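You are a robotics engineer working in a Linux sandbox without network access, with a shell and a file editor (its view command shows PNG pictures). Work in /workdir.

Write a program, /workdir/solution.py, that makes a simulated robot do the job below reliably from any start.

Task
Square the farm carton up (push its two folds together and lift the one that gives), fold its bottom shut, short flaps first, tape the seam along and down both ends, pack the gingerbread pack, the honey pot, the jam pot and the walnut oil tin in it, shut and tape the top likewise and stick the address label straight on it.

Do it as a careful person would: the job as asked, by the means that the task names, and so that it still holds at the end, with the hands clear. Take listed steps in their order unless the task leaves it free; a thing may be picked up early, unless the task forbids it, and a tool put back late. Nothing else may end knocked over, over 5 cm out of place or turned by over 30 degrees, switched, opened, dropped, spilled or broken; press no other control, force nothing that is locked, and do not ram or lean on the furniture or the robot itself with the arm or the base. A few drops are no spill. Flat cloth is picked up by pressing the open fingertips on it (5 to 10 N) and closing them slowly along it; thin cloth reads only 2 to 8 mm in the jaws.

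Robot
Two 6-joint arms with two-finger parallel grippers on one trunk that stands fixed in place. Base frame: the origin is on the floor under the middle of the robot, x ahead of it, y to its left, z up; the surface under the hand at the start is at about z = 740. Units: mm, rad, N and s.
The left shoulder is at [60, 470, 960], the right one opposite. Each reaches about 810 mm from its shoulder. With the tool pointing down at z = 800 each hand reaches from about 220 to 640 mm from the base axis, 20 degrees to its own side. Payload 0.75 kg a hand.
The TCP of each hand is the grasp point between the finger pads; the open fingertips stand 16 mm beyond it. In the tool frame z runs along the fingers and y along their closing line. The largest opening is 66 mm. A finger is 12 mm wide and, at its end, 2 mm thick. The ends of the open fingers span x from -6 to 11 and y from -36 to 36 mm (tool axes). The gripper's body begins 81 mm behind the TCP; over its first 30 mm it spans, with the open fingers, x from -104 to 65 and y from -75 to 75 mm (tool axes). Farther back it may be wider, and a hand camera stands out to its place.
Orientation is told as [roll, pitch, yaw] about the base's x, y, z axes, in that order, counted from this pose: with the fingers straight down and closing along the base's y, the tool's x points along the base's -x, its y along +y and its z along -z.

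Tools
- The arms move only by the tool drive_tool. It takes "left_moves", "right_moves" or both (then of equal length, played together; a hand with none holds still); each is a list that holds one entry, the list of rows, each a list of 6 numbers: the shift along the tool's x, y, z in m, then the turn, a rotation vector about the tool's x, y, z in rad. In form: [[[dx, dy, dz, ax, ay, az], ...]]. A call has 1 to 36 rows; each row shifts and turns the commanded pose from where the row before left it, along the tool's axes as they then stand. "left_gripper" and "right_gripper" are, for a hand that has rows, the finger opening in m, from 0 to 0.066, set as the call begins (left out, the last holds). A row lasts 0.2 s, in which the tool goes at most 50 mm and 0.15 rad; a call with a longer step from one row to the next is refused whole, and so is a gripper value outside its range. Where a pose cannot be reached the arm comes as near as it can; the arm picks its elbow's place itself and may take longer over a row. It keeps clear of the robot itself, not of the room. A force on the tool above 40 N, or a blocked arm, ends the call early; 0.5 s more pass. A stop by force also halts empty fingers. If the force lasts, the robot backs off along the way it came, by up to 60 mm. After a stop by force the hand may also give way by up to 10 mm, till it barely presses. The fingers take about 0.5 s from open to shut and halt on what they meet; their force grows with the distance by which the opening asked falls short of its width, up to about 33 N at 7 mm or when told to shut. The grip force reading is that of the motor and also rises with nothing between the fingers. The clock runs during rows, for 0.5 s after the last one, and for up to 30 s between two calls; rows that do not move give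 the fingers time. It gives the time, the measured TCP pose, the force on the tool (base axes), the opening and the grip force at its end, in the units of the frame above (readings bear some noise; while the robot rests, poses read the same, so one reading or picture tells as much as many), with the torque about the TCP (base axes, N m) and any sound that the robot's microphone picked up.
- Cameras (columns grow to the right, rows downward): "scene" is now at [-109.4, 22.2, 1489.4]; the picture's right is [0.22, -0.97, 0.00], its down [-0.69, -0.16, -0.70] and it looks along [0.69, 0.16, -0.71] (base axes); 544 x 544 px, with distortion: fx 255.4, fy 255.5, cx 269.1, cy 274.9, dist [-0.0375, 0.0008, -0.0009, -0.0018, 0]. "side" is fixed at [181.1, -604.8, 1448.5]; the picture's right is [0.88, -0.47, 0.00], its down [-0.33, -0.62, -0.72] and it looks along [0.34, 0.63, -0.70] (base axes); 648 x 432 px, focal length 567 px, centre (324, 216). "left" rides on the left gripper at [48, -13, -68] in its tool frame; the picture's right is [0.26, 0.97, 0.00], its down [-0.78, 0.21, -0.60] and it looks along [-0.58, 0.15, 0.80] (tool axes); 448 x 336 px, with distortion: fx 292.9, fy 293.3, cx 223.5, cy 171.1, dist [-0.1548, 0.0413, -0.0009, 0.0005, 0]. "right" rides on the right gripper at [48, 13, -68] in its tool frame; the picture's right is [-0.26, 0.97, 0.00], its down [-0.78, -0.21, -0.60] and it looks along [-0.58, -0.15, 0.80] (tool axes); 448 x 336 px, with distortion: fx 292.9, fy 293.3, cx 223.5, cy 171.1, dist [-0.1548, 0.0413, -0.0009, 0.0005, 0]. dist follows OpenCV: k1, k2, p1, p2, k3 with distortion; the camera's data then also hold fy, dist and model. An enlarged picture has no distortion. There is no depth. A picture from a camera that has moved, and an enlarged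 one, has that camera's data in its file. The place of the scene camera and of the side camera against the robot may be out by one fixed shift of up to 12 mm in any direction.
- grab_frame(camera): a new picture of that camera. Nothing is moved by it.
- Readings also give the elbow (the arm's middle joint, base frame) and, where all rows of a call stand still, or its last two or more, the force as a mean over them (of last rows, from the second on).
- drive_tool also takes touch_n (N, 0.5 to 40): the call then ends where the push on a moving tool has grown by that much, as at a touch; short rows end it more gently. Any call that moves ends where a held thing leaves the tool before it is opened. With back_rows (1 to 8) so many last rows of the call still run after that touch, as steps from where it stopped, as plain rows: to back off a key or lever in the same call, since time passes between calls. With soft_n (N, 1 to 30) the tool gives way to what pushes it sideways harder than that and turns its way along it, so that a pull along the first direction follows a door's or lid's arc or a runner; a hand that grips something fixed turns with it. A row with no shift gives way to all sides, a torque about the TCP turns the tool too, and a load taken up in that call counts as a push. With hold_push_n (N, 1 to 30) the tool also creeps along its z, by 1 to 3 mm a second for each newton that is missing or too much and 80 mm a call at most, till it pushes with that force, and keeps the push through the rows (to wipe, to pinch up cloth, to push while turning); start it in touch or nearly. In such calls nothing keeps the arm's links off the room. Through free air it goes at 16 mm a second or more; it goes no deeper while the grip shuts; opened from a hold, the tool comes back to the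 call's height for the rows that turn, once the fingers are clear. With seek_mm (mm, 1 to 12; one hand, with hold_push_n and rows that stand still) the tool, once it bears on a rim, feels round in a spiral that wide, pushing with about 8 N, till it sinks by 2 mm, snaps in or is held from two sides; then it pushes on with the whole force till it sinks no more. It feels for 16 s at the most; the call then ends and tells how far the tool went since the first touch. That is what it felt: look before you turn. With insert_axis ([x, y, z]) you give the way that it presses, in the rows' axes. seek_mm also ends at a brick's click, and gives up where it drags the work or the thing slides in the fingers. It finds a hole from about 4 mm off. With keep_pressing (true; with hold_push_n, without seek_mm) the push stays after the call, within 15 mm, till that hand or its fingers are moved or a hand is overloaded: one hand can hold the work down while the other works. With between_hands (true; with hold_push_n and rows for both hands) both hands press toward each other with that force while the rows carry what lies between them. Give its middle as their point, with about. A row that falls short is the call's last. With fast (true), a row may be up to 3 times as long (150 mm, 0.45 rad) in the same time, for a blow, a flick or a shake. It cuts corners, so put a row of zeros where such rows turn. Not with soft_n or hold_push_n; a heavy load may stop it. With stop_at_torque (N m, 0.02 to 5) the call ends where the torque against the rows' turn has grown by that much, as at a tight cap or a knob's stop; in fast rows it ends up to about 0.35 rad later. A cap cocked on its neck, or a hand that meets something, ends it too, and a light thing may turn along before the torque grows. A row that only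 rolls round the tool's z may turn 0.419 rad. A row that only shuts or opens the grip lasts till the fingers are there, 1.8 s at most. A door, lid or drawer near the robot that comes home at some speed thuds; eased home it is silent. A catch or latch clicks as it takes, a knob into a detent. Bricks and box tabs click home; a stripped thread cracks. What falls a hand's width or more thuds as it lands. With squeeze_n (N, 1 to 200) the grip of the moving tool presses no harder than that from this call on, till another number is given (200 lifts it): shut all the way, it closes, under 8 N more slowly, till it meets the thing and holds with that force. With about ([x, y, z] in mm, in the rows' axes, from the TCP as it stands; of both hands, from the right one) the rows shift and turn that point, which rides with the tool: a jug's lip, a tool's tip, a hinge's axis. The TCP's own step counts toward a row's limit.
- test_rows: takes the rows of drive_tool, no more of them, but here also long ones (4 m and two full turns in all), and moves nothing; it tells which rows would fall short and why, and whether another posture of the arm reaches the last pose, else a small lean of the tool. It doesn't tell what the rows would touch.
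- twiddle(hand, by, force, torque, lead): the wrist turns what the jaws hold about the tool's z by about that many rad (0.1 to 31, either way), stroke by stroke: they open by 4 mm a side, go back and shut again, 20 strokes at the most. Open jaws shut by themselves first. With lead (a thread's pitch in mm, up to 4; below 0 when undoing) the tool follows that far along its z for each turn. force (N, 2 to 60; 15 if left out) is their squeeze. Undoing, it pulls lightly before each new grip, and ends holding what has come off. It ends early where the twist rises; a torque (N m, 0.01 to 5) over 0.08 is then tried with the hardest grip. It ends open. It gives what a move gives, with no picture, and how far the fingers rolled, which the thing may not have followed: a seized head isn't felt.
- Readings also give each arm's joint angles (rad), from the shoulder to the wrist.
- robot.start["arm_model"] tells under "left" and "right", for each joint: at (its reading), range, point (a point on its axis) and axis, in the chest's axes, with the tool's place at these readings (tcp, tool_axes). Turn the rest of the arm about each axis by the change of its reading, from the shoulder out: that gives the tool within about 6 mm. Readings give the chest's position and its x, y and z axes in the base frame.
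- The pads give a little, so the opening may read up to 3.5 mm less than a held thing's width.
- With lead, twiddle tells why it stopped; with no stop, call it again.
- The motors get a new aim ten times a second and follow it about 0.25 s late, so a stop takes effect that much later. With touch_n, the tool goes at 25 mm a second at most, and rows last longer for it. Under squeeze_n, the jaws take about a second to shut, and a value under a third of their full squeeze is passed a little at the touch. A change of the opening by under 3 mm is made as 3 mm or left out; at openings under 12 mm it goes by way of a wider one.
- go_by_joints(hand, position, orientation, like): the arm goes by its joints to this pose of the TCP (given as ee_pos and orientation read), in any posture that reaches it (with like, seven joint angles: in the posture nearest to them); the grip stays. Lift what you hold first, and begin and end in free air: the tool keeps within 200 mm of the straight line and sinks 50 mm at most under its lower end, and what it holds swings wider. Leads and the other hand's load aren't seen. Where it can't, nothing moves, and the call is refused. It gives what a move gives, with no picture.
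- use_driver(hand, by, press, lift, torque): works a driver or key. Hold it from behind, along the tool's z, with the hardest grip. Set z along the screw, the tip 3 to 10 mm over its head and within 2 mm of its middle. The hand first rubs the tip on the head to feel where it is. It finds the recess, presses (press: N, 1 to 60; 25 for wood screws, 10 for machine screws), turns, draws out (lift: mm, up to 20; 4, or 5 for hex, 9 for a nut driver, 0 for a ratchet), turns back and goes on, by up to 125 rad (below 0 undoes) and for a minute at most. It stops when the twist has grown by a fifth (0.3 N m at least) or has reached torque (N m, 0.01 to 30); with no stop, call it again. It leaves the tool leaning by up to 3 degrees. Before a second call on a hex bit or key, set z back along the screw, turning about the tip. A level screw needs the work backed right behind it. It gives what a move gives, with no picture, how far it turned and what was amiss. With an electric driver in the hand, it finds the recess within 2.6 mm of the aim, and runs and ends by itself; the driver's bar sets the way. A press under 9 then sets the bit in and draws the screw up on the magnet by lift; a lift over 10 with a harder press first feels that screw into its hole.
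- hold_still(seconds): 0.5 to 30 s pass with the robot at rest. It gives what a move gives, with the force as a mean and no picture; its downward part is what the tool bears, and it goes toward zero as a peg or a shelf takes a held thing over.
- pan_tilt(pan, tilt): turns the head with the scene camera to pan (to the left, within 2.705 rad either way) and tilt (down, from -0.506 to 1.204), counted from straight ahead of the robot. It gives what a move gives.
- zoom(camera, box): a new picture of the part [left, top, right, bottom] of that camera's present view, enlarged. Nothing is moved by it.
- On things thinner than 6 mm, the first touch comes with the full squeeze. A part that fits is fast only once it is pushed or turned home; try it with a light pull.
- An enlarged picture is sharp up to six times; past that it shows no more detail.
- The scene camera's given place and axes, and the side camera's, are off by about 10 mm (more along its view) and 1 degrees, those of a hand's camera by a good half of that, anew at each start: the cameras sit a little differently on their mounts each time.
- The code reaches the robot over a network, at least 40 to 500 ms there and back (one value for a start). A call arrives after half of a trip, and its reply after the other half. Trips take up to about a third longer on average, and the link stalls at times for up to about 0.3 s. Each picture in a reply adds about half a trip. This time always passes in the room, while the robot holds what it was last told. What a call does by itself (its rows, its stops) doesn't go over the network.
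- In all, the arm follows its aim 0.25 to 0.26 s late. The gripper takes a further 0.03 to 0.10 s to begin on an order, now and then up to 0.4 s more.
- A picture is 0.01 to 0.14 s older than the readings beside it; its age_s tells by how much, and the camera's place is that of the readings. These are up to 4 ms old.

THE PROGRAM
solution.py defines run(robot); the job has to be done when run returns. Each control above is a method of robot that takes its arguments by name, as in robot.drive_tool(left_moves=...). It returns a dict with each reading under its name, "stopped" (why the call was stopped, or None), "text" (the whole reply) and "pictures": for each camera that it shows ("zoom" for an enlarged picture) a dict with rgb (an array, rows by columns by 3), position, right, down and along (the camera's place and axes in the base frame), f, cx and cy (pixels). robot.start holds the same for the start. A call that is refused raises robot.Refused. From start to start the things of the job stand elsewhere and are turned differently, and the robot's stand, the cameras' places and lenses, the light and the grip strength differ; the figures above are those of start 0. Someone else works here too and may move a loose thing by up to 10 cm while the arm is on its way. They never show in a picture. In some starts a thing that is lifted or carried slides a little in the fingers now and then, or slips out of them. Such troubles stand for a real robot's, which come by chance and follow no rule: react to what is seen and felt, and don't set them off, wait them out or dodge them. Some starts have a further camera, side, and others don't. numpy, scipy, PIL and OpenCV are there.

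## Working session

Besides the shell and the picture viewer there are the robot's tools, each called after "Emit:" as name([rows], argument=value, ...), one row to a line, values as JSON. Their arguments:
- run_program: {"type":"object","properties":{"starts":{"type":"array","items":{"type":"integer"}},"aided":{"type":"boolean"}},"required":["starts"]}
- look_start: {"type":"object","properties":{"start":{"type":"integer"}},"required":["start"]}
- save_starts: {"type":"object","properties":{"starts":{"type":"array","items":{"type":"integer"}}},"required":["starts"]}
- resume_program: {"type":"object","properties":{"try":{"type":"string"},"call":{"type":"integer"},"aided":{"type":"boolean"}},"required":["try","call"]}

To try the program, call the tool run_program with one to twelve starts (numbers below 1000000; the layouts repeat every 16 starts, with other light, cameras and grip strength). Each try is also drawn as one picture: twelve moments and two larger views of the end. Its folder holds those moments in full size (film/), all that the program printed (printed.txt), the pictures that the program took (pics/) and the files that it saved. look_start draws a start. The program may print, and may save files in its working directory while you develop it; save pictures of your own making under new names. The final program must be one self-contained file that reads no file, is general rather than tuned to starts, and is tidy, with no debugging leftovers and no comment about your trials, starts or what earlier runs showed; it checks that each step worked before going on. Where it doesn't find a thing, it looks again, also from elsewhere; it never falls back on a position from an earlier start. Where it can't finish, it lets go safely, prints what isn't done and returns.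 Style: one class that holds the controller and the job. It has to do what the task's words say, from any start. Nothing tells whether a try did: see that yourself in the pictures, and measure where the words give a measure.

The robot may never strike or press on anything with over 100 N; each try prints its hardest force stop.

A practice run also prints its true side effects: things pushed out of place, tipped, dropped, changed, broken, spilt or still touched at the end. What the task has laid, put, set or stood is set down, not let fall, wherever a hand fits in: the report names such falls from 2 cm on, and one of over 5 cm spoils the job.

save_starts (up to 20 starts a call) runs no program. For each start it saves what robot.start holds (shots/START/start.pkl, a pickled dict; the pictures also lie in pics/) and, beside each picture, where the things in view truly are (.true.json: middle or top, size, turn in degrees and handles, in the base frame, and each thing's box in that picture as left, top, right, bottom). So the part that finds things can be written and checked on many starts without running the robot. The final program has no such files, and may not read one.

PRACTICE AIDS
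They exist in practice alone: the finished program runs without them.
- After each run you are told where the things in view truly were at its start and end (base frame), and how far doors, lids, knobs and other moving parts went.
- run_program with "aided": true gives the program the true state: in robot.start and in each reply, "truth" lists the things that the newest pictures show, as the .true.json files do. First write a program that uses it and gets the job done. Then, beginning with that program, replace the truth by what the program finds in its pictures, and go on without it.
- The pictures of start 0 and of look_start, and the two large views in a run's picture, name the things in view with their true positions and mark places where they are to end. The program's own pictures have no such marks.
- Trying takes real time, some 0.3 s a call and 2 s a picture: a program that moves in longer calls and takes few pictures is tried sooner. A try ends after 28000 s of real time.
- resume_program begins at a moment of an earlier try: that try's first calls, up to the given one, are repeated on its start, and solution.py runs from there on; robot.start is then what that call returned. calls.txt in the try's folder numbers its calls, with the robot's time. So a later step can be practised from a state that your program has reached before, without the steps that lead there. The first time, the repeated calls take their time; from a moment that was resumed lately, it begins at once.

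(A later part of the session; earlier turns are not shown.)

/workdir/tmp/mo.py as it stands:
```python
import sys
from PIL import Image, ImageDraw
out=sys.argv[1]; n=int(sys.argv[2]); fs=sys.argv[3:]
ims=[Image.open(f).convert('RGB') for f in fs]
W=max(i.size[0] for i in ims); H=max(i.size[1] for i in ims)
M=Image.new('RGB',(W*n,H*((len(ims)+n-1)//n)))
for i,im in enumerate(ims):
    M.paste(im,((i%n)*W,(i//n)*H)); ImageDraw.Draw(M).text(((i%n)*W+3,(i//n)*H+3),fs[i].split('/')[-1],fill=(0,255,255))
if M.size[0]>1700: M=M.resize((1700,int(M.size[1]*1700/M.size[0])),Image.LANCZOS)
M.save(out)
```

```bash
cd /workdir; ls; ls sol dev tmp | head -100; cat sol/a_head.py; cat sol/m_control.py
```

```text
dev
pics
runs
shots
sol
solution.py
start0
tmp
dev:
b
dry.py
dry2.py
fit.py
fit2.py
fric.py
harness.py
layouts.py
lib.py
mk
vis.py

sol:
a_head.py
m_control.py
p_square.py
r_tape.py
s_pack.py

tmp:
000_left.png
000_right.png
000_side.png
003_right.png
004_left.png
007_right.png
008_left.png
011_right.png
013_left.png
e.py
e1.py
e2.py
e3.py
exp.py
hand.py
ik.py
last.sh
log.pkl
m.png
marks.pkl
mo.py
mont.py
new.py
plat.py
scene.png
side.png
t1.py
t2.py
t3.py
"""Squares up the farm carton, shuts and tapes it, packs it and sticks the label on.

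Poses are 4 x 4 matrices in the base frame; lengths are in mm, angles in degrees, joints in rad.
"""
import cv2
import numpy as np
from scipy.optimize import least_squares
from scipy.spatial.transform import Rotation

SIDE = {"left": 1, "right": -1}
OTHER = {"left": "right", "right": "left"}
TABLE = 740.0

# The arm.
UPPER_ARM, FOREARM, HAND, ELBOW_BEND = 305.9, 300.0, 199.8, 0.196
JOINT_LOW = np.array([-3.054, -1.815, 0.035, -3.054, -1.833, -3.054])
JOINT_HIGH = np.array([3.054, 1.222, 3.107, 3.054, 2.199, 3.054])
JOINT_FRICTION = np.array([5.0, 10.5, 9.0, 6.0, 6.5, 5.0]) / 1000       # rad
FRICTION_BY_TORQUE = np.array([0, 1.2, 0, 0, 0, 0]) / 1000              # rad per N m
SAG_BY_OWN_WEIGHT = np.array([0, 3.2, 1.7, 0, 0, 0]) / 1000             # rad per N m
SAG_BY_LOAD = np.array([0, 5.0, 1.5, 23.0, 9.0, 60.0]) / 1000           # rad per N m

# The carton: half length and half width between the creases, wall height, flap length.
LONG, WIDE, WALL, FLAP = 110.0, 80.0, 111.0, 80.0

# The tape gun: where it is held, from its roller, and its weight (kg) with its place in the tool frame.
GUN_GRASP, GUN_LOAD, ROLLER = (-196, 33, 0), (0.45, (-55, 10, 45)), 12.5


class Failed(Exception):
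    """A step of the job could not be done."""


def shift(x=0.0, y=0.0, z=0.0):
    pose = np.eye(4)
    pose[:3, 3] = x, y, z
    return pose


def turn(axis, degrees):
    i, j = {"x": (1, 2), "y": (2, 0), "z": (0, 1)}[axis]
    pose = np.eye(4)
    pose[i, i] = pose[j, j] = np.cos(np.radians(degrees))
    pose[j, i] = np.sin(np.radians(degrees))
    pose[i, j] = -pose[j, i]
    return pose


def place(x, y, z=TABLE, yaw=0.0):
    return shift(x, y, z) @ turn("z", yaw)


def yaw_of(pose):
    return np.degrees(np.arctan2(pose[1, 0], pose[0, 0]))


def wrap(degrees, period=360.0):
    return (degrees + period / 2) % period - period / 2


def sin(degrees):
    return np.sin(np.radians(degrees))


def cos(degrees):
    return np.cos(np.radians(degrees))


def apply(pose, points):
    return np.asarray(points, float) @ pose[:3, :3].T + pose[:3, 3]


def rotation_vector(pose):
    return Rotation.from_matrix(pose[:3, :3]).as_rotvec()


def blend(a, b, share):
    """The pose that lies by this share of the way from a to b."""
    pose = shift(*(a[:3, 3] + share * (b[:3, 3] - a[:3, 3])))
    pose[:3, :3] = a[:3, :3] @ Rotation.from_rotvec(share * rotation_vector(inv(a) @ b)).as_matrix()
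    return pose


inv = np.linalg.inv
DOWN = np.diag([-1.0, 1.0, -1.0, 1.0])      # fingers down, closing along y, TCP at the origin
TIP = DOWN @ shift(z=-16)                   # the same with the fingertips at the origin


def arm_frames(hand, joints):
    """The frames after each of the six joints, and the tool pose."""
    a = np.degrees(joints) * [-SIDE[hand], 1, 1, -SIDE[hand], 1, -SIDE[hand]]
    links = (shift(60, 470 * SIDE[hand], 960), shift(),
             shift(UPPER_ARM * np.sin(ELBOW_BEND), 0, UPPER_ARM * np.cos(ELBOW_BEND)),
             shift(z=FOREARM), shift(), shift())
    frames = [np.eye(4)]
    for link, axis, angle in zip(links, "zyyzyz", a):
        frames.append(frames[-1] @ link @ turn(axis, angle))
    return np.array(frames[1:]), frames[-1] @ shift(z=HAND)


def solve_arm(hand, pose, near, margin=0.04):
    """The joint angles for a tool pose that lie nearest to `near`, or None."""
    mirror = -SIDE[hand]
    wrist = pose[:3, 3] - HAND * pose[:3, 2] - (60, 470 * SIDE[hand], 960)
    cosine = (wrist @ wrist - UPPER_ARM ** 2 - FOREARM ** 2) / (2 * UPPER_ARM * FOREARM)
    if abs(cosine) > 0.985:
        return None
    bend = np.arccos(cosine)
    lean = (np.arctan2(np.hypot(*wrist[:2]), wrist[2])
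            - np.arctan2(FOREARM * np.sin(bend), UPPER_ARM + FOREARM * np.cos(bend)))
    swing = np.arctan2(wrist[1], wrist[0])
    rest = (turn("z", np.degrees(swing)) @ turn("y", np.degrees(lean + bend))).T @ pose
    found = [np.array([mirror * swing, lean - ELBOW_BEND, bend + ELBOW_BEND,
                       mirror * np.arctan2(s * rest[1, 2], s * rest[0, 2]),
                       s * np.arccos(np.clip(rest[2, 2], -1, 1)),
                       mirror * np.arctan2(s * rest[2, 1], -s * rest[2, 0])]) for s in (1, -1)]
    found = [q for q in found if np.all(q > JOINT_LOW + margin) and np.all(q < JOINT_HIGH - margin)]
    return min(found, key=lambda q: np.abs(q - near).sum(), default=None)


def weight_torques(hand, joints, load):
    """The joint torques from the arm's own weight and from a load (kg, place in the tool frame)."""
    frames, tool = arm_frames(hand, joints)
    points = frames[:, :3, 3]
    axes = np.array([frame[:3, i] * (-SIDE[hand] if i == 2 else 1)
                     for frame, i in zip(frames, (2, 1, 1, 2, 1, 2))])

    def torques(mass, centre, carriers):
        torque = np.sum(axes * np.cross(centre - points, (0, 0, -9.81e-3 * mass)), axis=1)
        return torque * (np.arange(6) < carriers)

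    own = (torques(0.79, 0.3 * points[1] + 0.7 * points[2], 2)
           + torques(0.73, 0.38 * points[2] + 0.62 * points[3], 3)
           + torques(0.85, apply(tool, (-10, 0, -105)), 6))
    return own, torques(load[0], apply(tool, load[1]), 6)


NO_LOAD = (0.0, (0, 0, 0))


class CartonPacker:
    """The controller of both arms and the job."""

    def __init__(self, robot):
        self.robot = robot
        self.reading = dict(robot.start)
        self.heard = []
        self.aim = {hand: self.pose(hand) for hand in SIDE}
        self.sent = dict(self.aim)
        self.joints = {hand: self.measured_joints(hand) for hand in SIDE}
        self.heading = {hand: np.zeros(6) for hand in SIDE}
        self.load = {hand: NO_LOAD for hand in SIDE}

    # ---------------------------------------------------------------- moving

    def call(self, control, **arguments):
        reply = getattr(self.robot, control)(**arguments)
        self.reading.update(reply)
        self.heard += [line for line in reply["text"].splitlines() if line.startswith("heard")]
        return reply

    def pose(self, hand):
        pose = shift(*self.reading[hand + "_ee_pos"])
        pose[:3, :3] = Rotation.from_euler("xyz", self.reading[hand + "_orientation"]).as_matrix()
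        return pose @ DOWN

    def measured_joints(self, hand):
        return np.delete(self.reading[hand + "_joint angles"], 2)

    def width(self, hand):
        return self.reading[hand + "_width"]

    def command_for(self, hand, joints, heading):
        """The pose to command so that the soft joints, moving in `heading`, come to `joints`."""
        own, carried = weight_torques(hand, joints, self.load[hand])
        friction = JOINT_FRICTION + FRICTION_BY_TORQUE * np.abs(own + carried)
        sag = SAG_BY_OWN_WEIGHT * own + SAG_BY_LOAD * carried
        return arm_frames(hand, np.clip(joints + heading * friction - sag, JOINT_LOW, JOINT_HIGH))[1]

    def swing(self, hand, pose, near=None):
        """Goes by the joints through free air, which also makes the commanded pose known."""
        joints = solve_arm(hand, pose, self.joints[hand] if near is None else np.array(near))
        if joints is None:
            raise Failed(f"the {hand} hand can't reach a pose")
        heading = np.clip((joints - self.joints[hand]) / 0.05, -1, 1)
        sent = self.command_for(hand, joints, heading)
        reply = self.call("go_by_joints", hand=hand, position=sent[:3, 3].tolist(),
                          orientation=Rotation.from_matrix((sent @ DOWN)[:3, :3]).as_euler("xyz").tolist(),
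                          like=np.insert(joints, 2, 0).tolist())
        self.aim[hand], self.sent[hand], self.joints[hand], self.heading[hand] = pose, sent, joints, heading
        if reply["stopped"]:
            self.take_measured()
            raise Failed(f"the {hand} hand met something on its way")

    def flip_wrist(self, hand, point, pose, near):
        """Goes through the straight wrist to its other posture, keeping `point` (tool frame) on its way."""
        first, last = self.joints[hand], solve_arm(hand, pose, np.array(near))
        if last is None:
            raise Failed(f"the {hand} hand can't reach a pose")
        start, end = apply(self.aim[hand], point), apply(pose, point)
        path = []
        for share in np.linspace(0, 1, 21)[1:]:
            joints, goal = first + share * (last - first), start + share * (end - start)
            joints[:3] = least_squares(lambda arm: apply(arm_frames(hand, [*arm, *joints[3:]])[1], point) - goal,
                                       joints[:3]).x
            path.append(arm_frames(hand, joints)[1])
        return self.move(**{hand: path}, step=45)

    def take_measured(self):
        for hand in SIDE:
            self.aim[hand] = self.sent[hand] = self.pose(hand)
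            self.joints[hand] = self.measured_joints(hand)
            self.heading[hand] = np.zeros(6)

    def sample(self, paths, step):
        """Cuts the hands' paths, which are played together, into the poses of single rows."""
        count = max(len(path) for path in paths.values())
        poses = {hand: [self.aim[hand]] for hand in paths}
        for i in range(count):
            legs = {hand: (poses[hand][-1], path[min(i, len(path) - 1)]) for hand, path in paths.items()}
            rows = max(max(np.linalg.norm(b[:3, 3] - a[:3, 3]) / step,
                           np.linalg.norm(rotation_vector(inv(a) @ b)) / min(0.1, step / 120))
                       for a, b in legs.values())
            rows = max(1, int(np.ceil(rows - 0.01)))
            for hand, (a, b) in legs.items():
                poses[hand] += [blend(a, b, (k + 1) / rows) for k in range(rows)]
        return {hand: samples[1:] for hand, samples in poses.items()}

    def plan_rows(self, hand, poses):
        """For each pose the state that the hand is in once it is there."""
        joints, heading, states = self.joints[hand], self.heading[hand], []
        for pose in poses:
            after = solve_arm(hand, pose, joints)
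            if after is None or np.abs(after - joints).max() > 1.2:
                raise Failed(f"the {hand} hand can't reach {pose[:3, 3].round()}")
            heading = np.clip(heading + (after - joints) / 0.004, -1, 1)
            joints = after
            states.append((pose, self.command_for(hand, joints, heading), joints, heading))
        return states

    def move(self, left=None, right=None, step=30.0, grip=None, wait=0, **options):
        """Moves through a pose or a list of poses, `step` mm a row. False if a force stopped it."""
        paths = {hand: path if isinstance(path, list) else [path]
                 for hand, path in (("left", left), ("right", right)) if path is not None}
        states = {hand: self.plan_rows(hand, poses + poses[-1:] * wait)
                  for hand, poses in self.sample(paths, step).items()}
        rows = {hand: [] for hand in paths}
        for now in zip(*states.values()):
            legs = [(self.sent[hand], state[1]) for hand, state in zip(paths, now)]
            parts = 1 + int(max(max(np.linalg.norm(b[:3, 3] - a[:3, 3]) / 49,
                                    np.linalg.norm(rotation_vector(inv(a) @ b)) / 0.147) for a, b in legs))
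            for hand, state, (a, b) in zip(paths, now, legs):
                for k in range(parts):
                    change = inv(blend(a, b, k / parts)) @ blend(a, b, (k + 1) / parts)
                    rows[hand].append([*(change[:3, 3] / 1000).tolist(), *rotation_vector(change).tolist()])
                self.aim[hand], self.sent[hand], self.joints[hand], self.heading[hand] = state
        options.update({hand + "_gripper": opening / 1000 for hand, opening in (grip or {}).items()})
        for first in range(0, len(next(iter(rows.values()))), 36):
            reply = self.call("drive_tool", **options,
                              **{hand + "_moves": [rows[hand][first:first + 36]] for hand in paths})
            if reply["stopped"] or any("out of reach" in key for key in reply):
                self.take_measured()
                return False
        return True

    def both(self, poses_of, **options):
        """Moves both hands; `poses_of` gives a hand's path from its side, +1 or -1."""
        return self.move(poses_of(1), poses_of(-1), **options)

    def grip(self, wait=3, **openings):
        return self.move(**{hand: self.aim[hand] for hand in openings}, grip=openings, wait=wait)
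```

```bash
cd /workdir; cat sol/p_square.py; cat sol/s_pack.py
```

```text
    # ---------------------------------------------------------------- squaring up

    def fold_pose(self, flat, side, y, z, lean):
        """Shut fingers with their tips at (y, z) across the lying carton, leaning outward."""
        return flat @ shift(-10, y, z) @ turn("x", -side * lean) @ TIP

    def pry_open(self, flat, height):
        """Pushes the two folds together and lifts the right one a little."""
        def left(y, z):
            return self.fold_pose(flat, 1, y, z, 35)

        def right(y, z):
            return self.fold_pose(flat, -1, y, z, 30)

        self.move(left(122, 130), right(-288, 130), grip={"left": 0, "right": 0})
        self.move(left(122, 22), right(-288, 22), step=25)
        self.move(left(122, -10), right(-288, -10), step=8, wait=1)
        z = self.pose("right")[2, 3] - right(-288, 0)[2, 3] + height
        self.move(right=[right(-288, z + 8), right(-282, z)], step=5)
        self.move(right=right(-262, z), step=5)
        self.move(right=right(-238, z), step=3, wait=2)
        self.move(right=[right(-236, z + 15), right(-232, z + 35)], step=4, wait=2)

    def overfold(self, flat):
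        """Raises the right fold till the carton is square, then folds it past square and back."""
        def right(angle, inward):
            radius = 2 * WIDE - inward
            return self.fold_pose(flat, -1, -LONG - radius * cos(angle), 3 + radius * sin(angle), 25)

        def left(angle):
            return self.fold_pose(flat, 1, 221 * cos(angle) - LONG, 6 + 221 * sin(angle), min(60, 35 + 0.8 * angle))

        self.move(right=[right(*at) for at in ((22, 15), (32, 10), (45, 6), (55, 4), (65, 2), (75, 0), (84, 0))], step=8)
        self.move(left=[left(angle) for angle in range(4, 48, 6)], step=7, wait=1)
        self.move(left=[left(angle) for angle in range(40, 9, -6)], step=7)
        self.move(left=shift(y=2, z=-38) @ self.aim["left"], right=shift(y=22) @ self.aim["right"], step=5)
        self.move(right=[shift(y=-4, z=8) @ self.aim["right"], shift(y=-30, z=60) @ self.aim["right"]], step=5)
        self.move(left=[shift(y=30, z=15) @ self.aim["left"], shift(y=70, z=200) @ self.aim["left"]], step=20)

    def stand_up(self, flat, angle, spot):
        """Takes the lying carton by its short bottom flaps and stands it bottom up at `spot`."""
        def pinch(middle, side, back=0.0):
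            return middle @ shift(y=side * LONG) @ turn("y", -52) @ DOWN @ shift(z=-back)

        def between_flaps(up):
            return flat @ shift(-113, -up * cos(angle), 3 + up * sin(angle))

        middle = between_flaps(90)
        before = shift(*(between_flaps(125)[:2, 3] - middle[:2, 3])) @ middle
        self.both(lambda s: shift(z=140) @ pinch(before, s, 70), grip={"left": 66, "right": 66})
        self.both(lambda s: pinch(before, s, 70), step=25)
        self.both(lambda s: pinch(middle, s), step=14)
        self.grip(left=0, right=0)
        way = []
        for pitch in range(0, 91, 10):
            pose = blend(middle, spot @ shift(10), min(1, pitch / 70))
            pose[2, 3] = TABLE + 249 * sin(pitch) + 92 * cos(pitch) + (20 if pitch < 80 else 10)
            way.append(pose @ turn("y", pitch))
        self.both(lambda s: [pinch(pose, s) for pose in way], step=14)
        self.both(lambda s: pinch(spot @ shift(10, 0, 246) @ turn("y", 90), s), step=6)
        self.grip(left=50, right=50)
        self.both(lambda s: spot @ shift(15, s * LONG, 315) @ turn("y", 10) @ DOWN, step=15)

    # ---------------------------------------------------------------- the bottom

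    def short_flap_tip(self, rim, side, x, pitch, y, z, lean):
        """Shut fingers at a short flap; `rim` lies in the middle of the opening, the seam along its y."""
        return rim @ shift(x, side * y, z) @ turn("y", pitch) @ turn("x", -side * lean) @ TIP

    def crease_short_flap(self, rim, hand):
        """Folds one short flap in while the other hand holds the near long flap.

        The open tube shears at a light push, so the push acts close to the held wall. The long
        flap is held leaning outward, or the short one would catch on its edge.
        """
        side, holder = SIDE[hand], OTHER[hand]

        def hold(z):
            return rim @ shift(-WIDE - 2, -side * 62) @ turn("y", -9) @ shift(z=z) @ turn("z", -side * 90) @ DOWN

        def tips(*path):
            return [self.short_flap_tip(rim, side, -61 + max(0, -at[1]), 17, *at) for at in path]

        self.move(**{holder: hold(135), hand: tips((150, 125, 40))}, grip={holder: 50, hand: 0})
        self.move(**{holder: hold(58), hand: tips((140, 68, 40))}, step=15)
        self.grip(**{holder: 0})
        self.move(**{hand: tips((114, 68, 40), (90, 66, 38), (70, 55, 35), (56, 40, 32), (47, 23, 28), (44, 2, 26),
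                                (46, -14, 24), (50, -26, 22))}, step=9, wait=1)
        self.move(**{hand: tips((46, 10, 26), (60, 58, 30), (130, 125, 30))}, step=14)
        self.grip(**{holder: 50})
        self.move(**{holder: hold(135)}, step=20)

    def lock_short_flaps(self, rim, far):
        """Folds both short flaps past level, and the far long flap, now at `far`, over them.

        A long flap jams on short flaps that have sprung back, so the right hand keeps both down
        with its open fingers meanwhile. Afterwards the long flap keeps them down by itself.
        """
        def left(y, z):
            return self.short_flap_tip(rim, 1, 10, -8, y, z, 40)

        def right(y, z, lean, opening=44, x=10):
            """The outer fingertip is at (y, z)."""
            return self.short_flap_tip(rim, -1, x, -8, y, z, lean) @ shift(y=opening / 2 + 2)

        def corner(angle, back=0.0):
            return (rim @ shift(WIDE + 1, 0, 3) @ turn("y", -angle) @ shift(0, LONG - 6, 60)
                    @ turn("x", -72) @ turn("z", 90) @ DOWN @ shift(z=-back))

        self.move(left(130, 125), right(120, 125, 30), grip={"left": 0, "right": 44})
        self.move([left(90, 62), left(70, 28), left(64, 0), left(66, -17)],
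                  [right(85, 62, 24), right(62, 30, 18), right(54, 0, 12), right(52, -32, 0)], step=9)
        self.move(right=right(30, -32, 0, x=-4), step=8)
        self.move(right=right(35, -32, 0, 66, -4), grip={"right": 66}, wait=2)
        self.move(left=[left(75, 10), left(170, 110)], step=15)
        self.move(left=corner(far, 70), grip={"left": 56})
        self.move(left=corner(far), step=14)
        self.grip(left=0)
        self.move(left=[corner(angle) for angle in np.linspace(far, 48, 12)], step=9)
        self.move(right=right(2, -28, 0, 0, -10), grip={"right": 0}, wait=1)
        self.move(right=[right(2, 20, 8, 0, -12), right(15, 95, 25, 0, -8), right(160, 130, 25, 0)], step=14)
        self.move(left=[corner(angle) for angle in range(54, 83, 7)], step=9, wait=2)
        self.move(left=[corner(angle) for angle in range(73, 44, -7)], step=12)
        self.grip(left=30)
        self.move(left=corner(45, 70), step=14)

    def turn_by_flap(self, box, spot):
        """Carries the standing carton by its near long flap, so that the seam runs away from the robot."""
        def hold(pose, z):
            return pose @ shift(0, -WIDE - 2, z) @ DOWN

        self.move(left=place(300, 260, 1100) @ DOWN, right=hold(box, 320), grip={"right": 50})
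        self.move(right=hold(box, 243), step=15)
        self.grip(right=0)
        self.move(right=[hold(blend(box, spot, k / 10), 262) for k in range(11)] + [hold(spot, 243)], step=14)

    def flap_pose(self, top, side, x, angle, radius, gap=0.0, lean=38.0, pitch=0.0):
        """Shut fingers outside a long flap that is folded in by `angle`. Flatter, they would dig into the card."""
        y = WIDE - radius * sin(angle) + gap * cos(angle)
        return (top @ shift(x, side * y, radius * cos(angle) + gap * sin(angle)) @ turn("y", pitch)
                @ turn("x", -side * lean) @ TIP)

    def shut_long_flaps(self, top):
        """Shuts the left flap while the right hand still has the right one, then that one too."""
        def tips(side, *path):
            return [self.flap_pose(top, side, -60 - 20 * side, *at, pitch=5 - 15 * side) for at in path]

        self.move(left=tips(1, (30, 110, 60)), grip={"left": 0})
        self.move(left=tips(1, (35, 58, 20)), step=20)
        self.move(left=tips(1, (50, 56, 4), (70, 54, 2), (90, 52, 0), (90, 52, -14)), step=9)
        self.grip(right=50)
        self.move(right=shift(z=75) @ self.aim["right"], step=20)
        self.move(right=tips(-1, (0, 115, 45)), grip={"right": 0})
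        self.move(right=tips(-1, (0, 58, 30)), step=20)
        self.move(right=tips(-1, (0, 58, 8), (20, 58, 8), (40, 58, 6), (55, 55, 4), (70, 50, 2), (90, 44, -7)), step=9)
        self.hold_seam(top)

    def seam_pose(self, top, z, opening=56, lean=0.0, pitch=28.0):
        """The left hand's outer fingertip on the left flap; upright and open, the other one is on the right flap."""
        return (top @ shift(-80, 28, z) @ turn("y", -pitch) @ turn("x", -lean) @ TIP @ shift(y=-opening / 2))

    def hold_seam(self, top):
        """The left hand rights itself and opens, so that it keeps both long flaps down; the right hand leaves."""
        self.move(left=self.seam_pose(top, -4, 0, 22, 20), step=9)
        for opening in (19, 38, 56):
            self.move(left=self.seam_pose(top, -4, opening, 22, 20), grip={"left": opening})
        self.move(left=[self.seam_pose(top, -4), self.seam_pose(top, -8)], step=9)
        self.move(right=[shift(z=30) @ self.aim["right"], shift(y=-100, z=100) @ self.aim["right"]])

    # ---------------------------------------------------------------- turning over and packing

    def turn_over(self, box, spot):
        """Takes the carton between the fingertips of both hands and sets it on its taped bottom."""
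        def tips(middle, side, roll, y):
            """At y = 0 they touch the wall. The wrists are raised while the carton is near the table."""
            return (middle @ turn("y", -roll) @ shift(y=side * (y + WIDE + 5 + 3 * sin(roll) ** 2))
                    @ turn("x", -side * (90 - 42 * cos(roll))) @ TIP)

        first, last = box @ shift(z=117), spot @ shift(z=78)
        for hand, side in SIDE.items():
            self.swing(hand, shift(z=150) @ tips(first, side, 0, 70), (0.7, 0.2, 2.0, 1.75, 0.7, 2.2))
        self.both(lambda s: tips(first, s, 0, 25), grip={"left": 0, "right": 0}, step=22)
        for y in (6, 2, -2, -6, -10):
            self.both(lambda s: tips(first, s, 0, y), step=6, wait=1)
            lag = np.mean([side * (self.pose(hand) - self.aim[hand])[:3, 3] @ box[:3, 1] for hand, side in SIDE.items()])
            if lag > 3:
                break
        y += lag - 9
        way = [(shift(z=lift) @ blend(first, last, roll / 180), roll) for lift, roll in
               ((0, 0), (50, 0), (100, 10), *((110, roll) for roll in range(20, 171, 10)), (70, 180), (15, 180))]
        self.both(lambda s: [tips(middle, s, roll, y) for middle, roll in way], step=14)
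        self.both(lambda s: tips(shift(z=-5) @ last, s, 180, y), step=5, wait=1)
        self.both(lambda s: tips(shift(z=-2) @ last, s, 180, y + 28), step=6)
        self.both(lambda s: [tips(shift(z=z) @ last, s, 180, y) for z, y in ((30, 50), (190, 80))])

    def splay_long_flaps(self, box):
        """Bends both long flaps outward till they lie level. They spring back half way and leave room for a hand."""
        def inner_tip(side, angle, radius, gap=0.0):
            y, z = WIDE + radius * sin(angle) - gap * cos(angle), WALL + 3 + radius * cos(angle) + gap * sin(angle)
            return box @ shift(0, side * (y + 34), z) @ TIP

        for hand, side in SIDE.items():
            self.swing(hand, inner_tip(side, 0, 150, 14), (0.8, 0, 1.5, 0, 1.4, 0.8))
        self.both(lambda s: inner_tip(s, 0, 58, 14), step=18)
        self.both(lambda s: [inner_tip(s, angle, 58) for angle in range(0, 101, 10)], step=9, wait=1)
        self.both(lambda s: [inner_tip(s, *at) for at in ((70, 60), (45, 62, 8), (20, 130))], step=16)
```

```bash
cd /workdir; cat sol/r_tape.py; cat dev/harness.py; cat dev/b; cat tmp/last.sh
```

```text
    # ---------------------------------------------------------------- the tape gun

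    def take_gun(self, gun):
        """`gun` lies in the roller, its x from the handle to the roller, its y toward the roll."""
        grasp = gun @ shift(*GUN_GRASP) @ shift(z=-3) @ turn("y", -30) @ DOWN
        self.swing("right", shift(z=170) @ grasp)
        self.move(right=shift(z=60) @ grasp, grip={"right": 56})
        self.move(right=grasp, step=12)
        self.grip(right=0, wait=4)
        self.load["right"] = GUN_LOAD
        self.move(right=shift(z=50) @ grasp, step=10)
        self.move(right=shift(z=200) @ grasp, step=20)
        self.gun_grip = shift(*GUN_GRASP) @ turn("y", -41) @ DOWN

    def gun_pose(self, top, x, z, steep, y=0.0):
        """The tool pose with the roller at (x, z) over the seam and the gun raised by `steep`."""
        return top @ shift(x, y, z) @ turn("y", steep) @ turn("x", 90) @ self.gun_grip

    def regard_roller(self, roller):
        """Turns the gun, as it is thought to lie in the hand, to where its roller is seen."""
        seen = apply(inv(self.pose("right")), roller)
        gun = inv(self.gun_grip)
        gun[:3, :3] = Rotation.align_vectors([seen], [gun[:3, 3]])[0].as_matrix() @ gun[:3, :3]
        gun[:3, 3] = seen
        self.gun_grip = inv(gun)

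    def roll(self, top, *path, **options):
        return self.move(right=[self.gun_pose(top, *at) for at in path], **options)

    def lay_tape(self, top):
        """Rolls up the far wall, along the seam and down the near wall. The aim lies inside the carton."""
        self.roll(top, (147, -52, 89), step=12)
        self.roll(top, (100, -52, 89), step=5, wait=1)
        self.roll(top, (100, -2, 89), (112, 12, 86), (110, 20, 84), (101, 12, 82), (94, 1, 80), step=5)
        self.roll(top, (-15, 1, 80), step=8)
        self.move(left=self.seam_pose(top, 30), step=12)
        self.move(left=[self.flap_pose(top, 1, -75, 90, 20, 35), self.flap_pose(top, 1, -40, 90, 28, 25),
                        self.flap_pose(top, 1, -40, 90, 28, -12)], grip={"left": 0}, step=14)
        self.roll(top, (-12, 38, 78), (-5, 42, 68), step=12)
        self.flip_wrist("right", inv(self.gun_grip)[:3, 3], self.gun_pose(top, 0, 42, 38), (1.5, -0.2, 2, 1.9, -0.5, 0.4))
        self.roll(top, (10, 25, 38), (10, -14, 38), step=6)
        self.roll(top, (-105, -14, 38), step=8)
        self.roll(top, (-122, -10, 38), (-136, -10, 38), (-126, -12, 38), (-94, -8, 38), step=5)
        self.roll(top, (-94, -48, 38), step=6, wait=1)
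        self.roll(top, (-145, -48, 38), (-150, 60, 38), (-100, 110, 45), step=14)

    def put_gun_back(self, gun):
        grasp = gun @ shift(*GUN_GRASP) @ shift(z=-3) @ turn("y", -32) @ DOWN
        self.flip_wrist("right", (0, 0, 0), place(330, -330, 1120, 45) @ turn("y", -32) @ DOWN, (0.5, -0.5, 2, 0, 1, 0))
        self.move(right=shift(z=230) @ grasp)
        self.move(right=shift(z=45) @ grasp, step=18)
        self.move(right=shift(z=-2) @ grasp, step=5, wait=1)
        self.load["right"] = NO_LOAD
        self.grip(right=50)
        self.move(right=grasp @ shift(z=-60), step=12)
        self.move(right=shift(z=200) @ grasp)


# ===== dev harness =====
import pickle, sys, traceback
np.set_printoptions(precision=2,suppress=True,linewidth=200)
def I(v): return '('+','.join(str(int(round(x))) for x in np.ravel(v))+')'
class Dev(CartonPacker):
    def __init__(s,robot,src=None,mark=None):
        if src:
            s.marks=pickle.load(open(f'/workdir/runs/{src}/marks.pkl','rb')); n,state=s.marks[mark]
            s.marks={k:v for k,v in s.marks.items() if v[0]<=n}
            s.__dict__.update(pickle.loads(state)); s.robot=robot; s.log=[]; pickle.dump(s.marks,open('marks.pkl','wb'))
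        else:
            s.n=0; s.seen={}; s.truth={}; s.marks={}; s.log=[]; s.verbose=True
            super().__init__(robot); s.note(robot.start)
    def note(s,r):
        s.dry=r.get('dry')
        if s.dry: return
        t=r.get('truth')
        if t:
            t=t['things'] if isinstance(t,dict) and 'things' in t else t
            if isinstance(t,dict): t=[x for v in t.values() for x in (v['things'] if isinstance(v,dict) else v)]
            s.seen={x['name']:x for x in t}; s.truth.update(s.seen)
    def call(s,control,**k):
        n=len(s.heard); r=super().call(control,**k); s.n+=1; s.note(r)
        if r.get('stopped'): print(f'  #{s.n} STOPPED',r['stopped'][:110])
        for key in r:
            if control=='drive_tool' and not key.startswith(('left','right','stops so','chest','head','time','stopped','text','pictures','truth','dry','heard')): print(f'  #{s.n}',key[:40],str(r[key])[:110])
        if len(s.heard)>n: print(f'  #{s.n}',s.heard[n:])
        return r
    def move(s,left=None,right=None,**k):
        show=k.pop('show',False); ok=super().move(left,right,**k)
        if not ok and 'touch_n' not in k and not getattr(s,'lenient',0):
            for h in SIDE: s.show(h)
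            s.look(); s.pic('side') if 'side' in s.robot.start.get('pictures',{}) else 0; raise SystemExit
        for h,x in (('left',left),('right',right)):
            if x is None: continue
            s.log.append((s.n,h,s.joints[h],s.heading[h],s.measured_joints(h),s.sent[h],s.load[h]))
            if show or s.verbose>1: s.show(h)
        return ok
    def show(s,h):
        p,a=s.pose(h),s.aim[h]
        print(f"#{s.n} {h[0]} p{I(p[:3,3])} e{I(p[:3,3]-a[:3,3])} r{I(np.degrees(rotation_vector(p@inv(a))))} F{I(s.reading[h+'_wrist_force'])} w{s.width(h)}")
    def mark(s,name):
        st={k:v for k,v in s.__dict__.items() if k not in('robot','marks','log')}; st['reading']={k:v for k,v in s.reading.items() if k!='pictures'}
        s.marks[name]=(s.n,pickle.dumps(st)); pickle.dump(s.marks,open('marks.pkl','wb')); pickle.dump(s.log,open('log.pkl','wb'))
        print(f"== {name} call {s.n} t{s.reading['time']:.0f}")
    def pic(s,cam='scene'): return s.call('grab_frame',camera=cam)['pictures'][cam]
    def look(s,tag=''):
        s.pic(); t=s.seen.get('farm carton')
        print('   ',tag,' '.join(f"{''.join(w[0] for w in k.split()[2:4])}={t['now']:.0f}" for k,t in sorted(s.seen.items()) if 'now' in t),t and (I(t['centre']),t['yaw'],t['tilt']))
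    def zoomat(s,P,mag=4,cam='scene'):
        pic=s.pic(cam); H,W=pic['rgb'].shape[:2]; d=np.array(P)-pic['position']; z=d@pic['along']
        w,h=W/mag/2,H/mag/2; u=np.clip(pic['cx']+pic['f']*(d@pic['right'])/z,w,W-w); v=np.clip(pic['cy']+pic['f']*(d@pic['down'])/z,h,H-h)
        return s.call('zoom',camera=cam,box=[int(u-w),int(v-h),int(u+w),int(v+h)])['pictures']['zoom']
    def true_flat(s):
        s.pic(); t=s.truth['farm carton']; w=[v['now'] if 'back' not in k else 180-v['now'] for k,v in s.seen.items() if k.endswith('wall') and 'now' in v]
        if 'farm carton' not in s.seen or not w: print('   truth stale',list(s.seen))
        return place(*t['centre'][:2],TABLE,t['yaw']+90),(w[0] if w else 70)
    def true_box(s,near=0,at=(315,-30)):
        """standing carton: frame on the table, x along the seam"""
        s.pic()
        if s.dry: return place(*(at if near==0 else (312,-18)),TABLE,near)
        c=[np.array(s.seen[k]['centre']) for k in ('farm carton','farm carton back wall') if k in s.seen]
        if len(c)<2: c=[np.array(s.seen[k]['centre']) for k in ('farm carton left wall','farm carton right wall') if k in s.seen]
        if len(c)<2: return place(310,-10,TABLE,near)
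        c=(c[0]+c[1])/2; return place(c[0],c[1],TABLE,near+wrap(s.truth['farm carton']['yaw']-near,180))
    def true_thing(s,name):
        t=s.truth[name]; return place(*t['centre'][:2],TABLE,t['yaw'])
    def true_rim(s):
        b=s.true_box(-90); return b@turn('z',90)@shift(z=188)
    def true_gun(s):
        s.pic(); t=s.truth.get('red tape gun',{'yaw':5,'centre':[419,-513,769]})
        if s.dry: t={'yaw':5,'centre':[419,-513,769]}
        return place(*t['centre'],t['yaw'])@shift(141,-50)
    def true_roller(s,top=None,pic=True):
        if pic: s.pic()
        t=s.seen.get('red tape gun'); est=(s.pose('right')@inv(s.gun_grip))[:3,3]
        if s.dry or not t: print('    gun unseen'); return est
        c=np.array(t['centre']); h=np.array(t['handles'][0])-c
        al=np.degrees(np.arctan2(h[2],-h[0])+np.arctan2(17,93))
        p=apply(shift(*c)@turn('y',al),(141,0,-50)); p[1]=c[1]-h[1]*141/93
        print('    roller',I(p if top is None else apply(inv(top),p)),'-est',I(p-est),'al',round(al),'side',h[1]); return p
    def true_top(s): return s.true_box(0)@shift(z=192)
    def trace(s,fn,*a,after=None,**k):
        mv=s.move; v=s.verbose; s.verbose=2
        def move(*a,**k):
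            r=mv(*a,**k); (after or (lambda k:s.look()))(k); return r
        s.move=move
        try: return fn(*a,**k)
        finally: del s.move; s.verbose=v
    def flaps(s):
        s.pic(); print('    ',' '.join(f"{''.join(w[0] for w in k.split()[2:4])}={t['now']:.0f}" for k,t in sorted(s.seen.items()) if 'now' in t and 'bottom' not in k),[(I(t['centre']),t['yaw'],t['tilt']) for k,t in s.seen.items() if k=='farm carton'])
    def slow(s,every=4,cam=None):
        """splits the drive calls and reports after each part"""
        call=s.call
        def part(control,**k):
            if control!='drive_tool': return call(control,**k)
            hs=[h for h in SIDE if h+'_moves' in k]; n=len(k[hs[0]+'_moves'][0])
            for i in range(0,n,every):
                r=call(control,**{**k,**{h+'_moves':[k[h+'_moves'][0][i:i+every]] for h in hs}})
                if n>every:
                    print('  ',s.n,*[I(s.pose(h)[:3,3])+I(s.reading[h+'_wrist_force']) for h in hs],end=''); s.flaps()
                    if cam: s.pic(cam)
                if r['stopped']: break
            return r
        s.call=part
#!/bin/bash
# build solution.py = sol parts + harness + experiment from stdin, then dry-run
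cat > /workdir/tmp/exp.py; cat /workdir/sol/[a-y]_*.py /workdir/dev/harness.py /workdir/tmp/exp.py > /workdir/solution.py; python3 /workdir/dev/dry2.py $1
#!/bin/bash
# usage: last.sh cols pattern [tail n]
cd /workdir; D=$(ls -d runs/* | sort | tail -1); python3 tmp/mo.py tmp/m.png $1 $(ls $D/pics/*.png | grep -v /000_ | grep -E "$2" | tail -${3:-12}); echo $D
```

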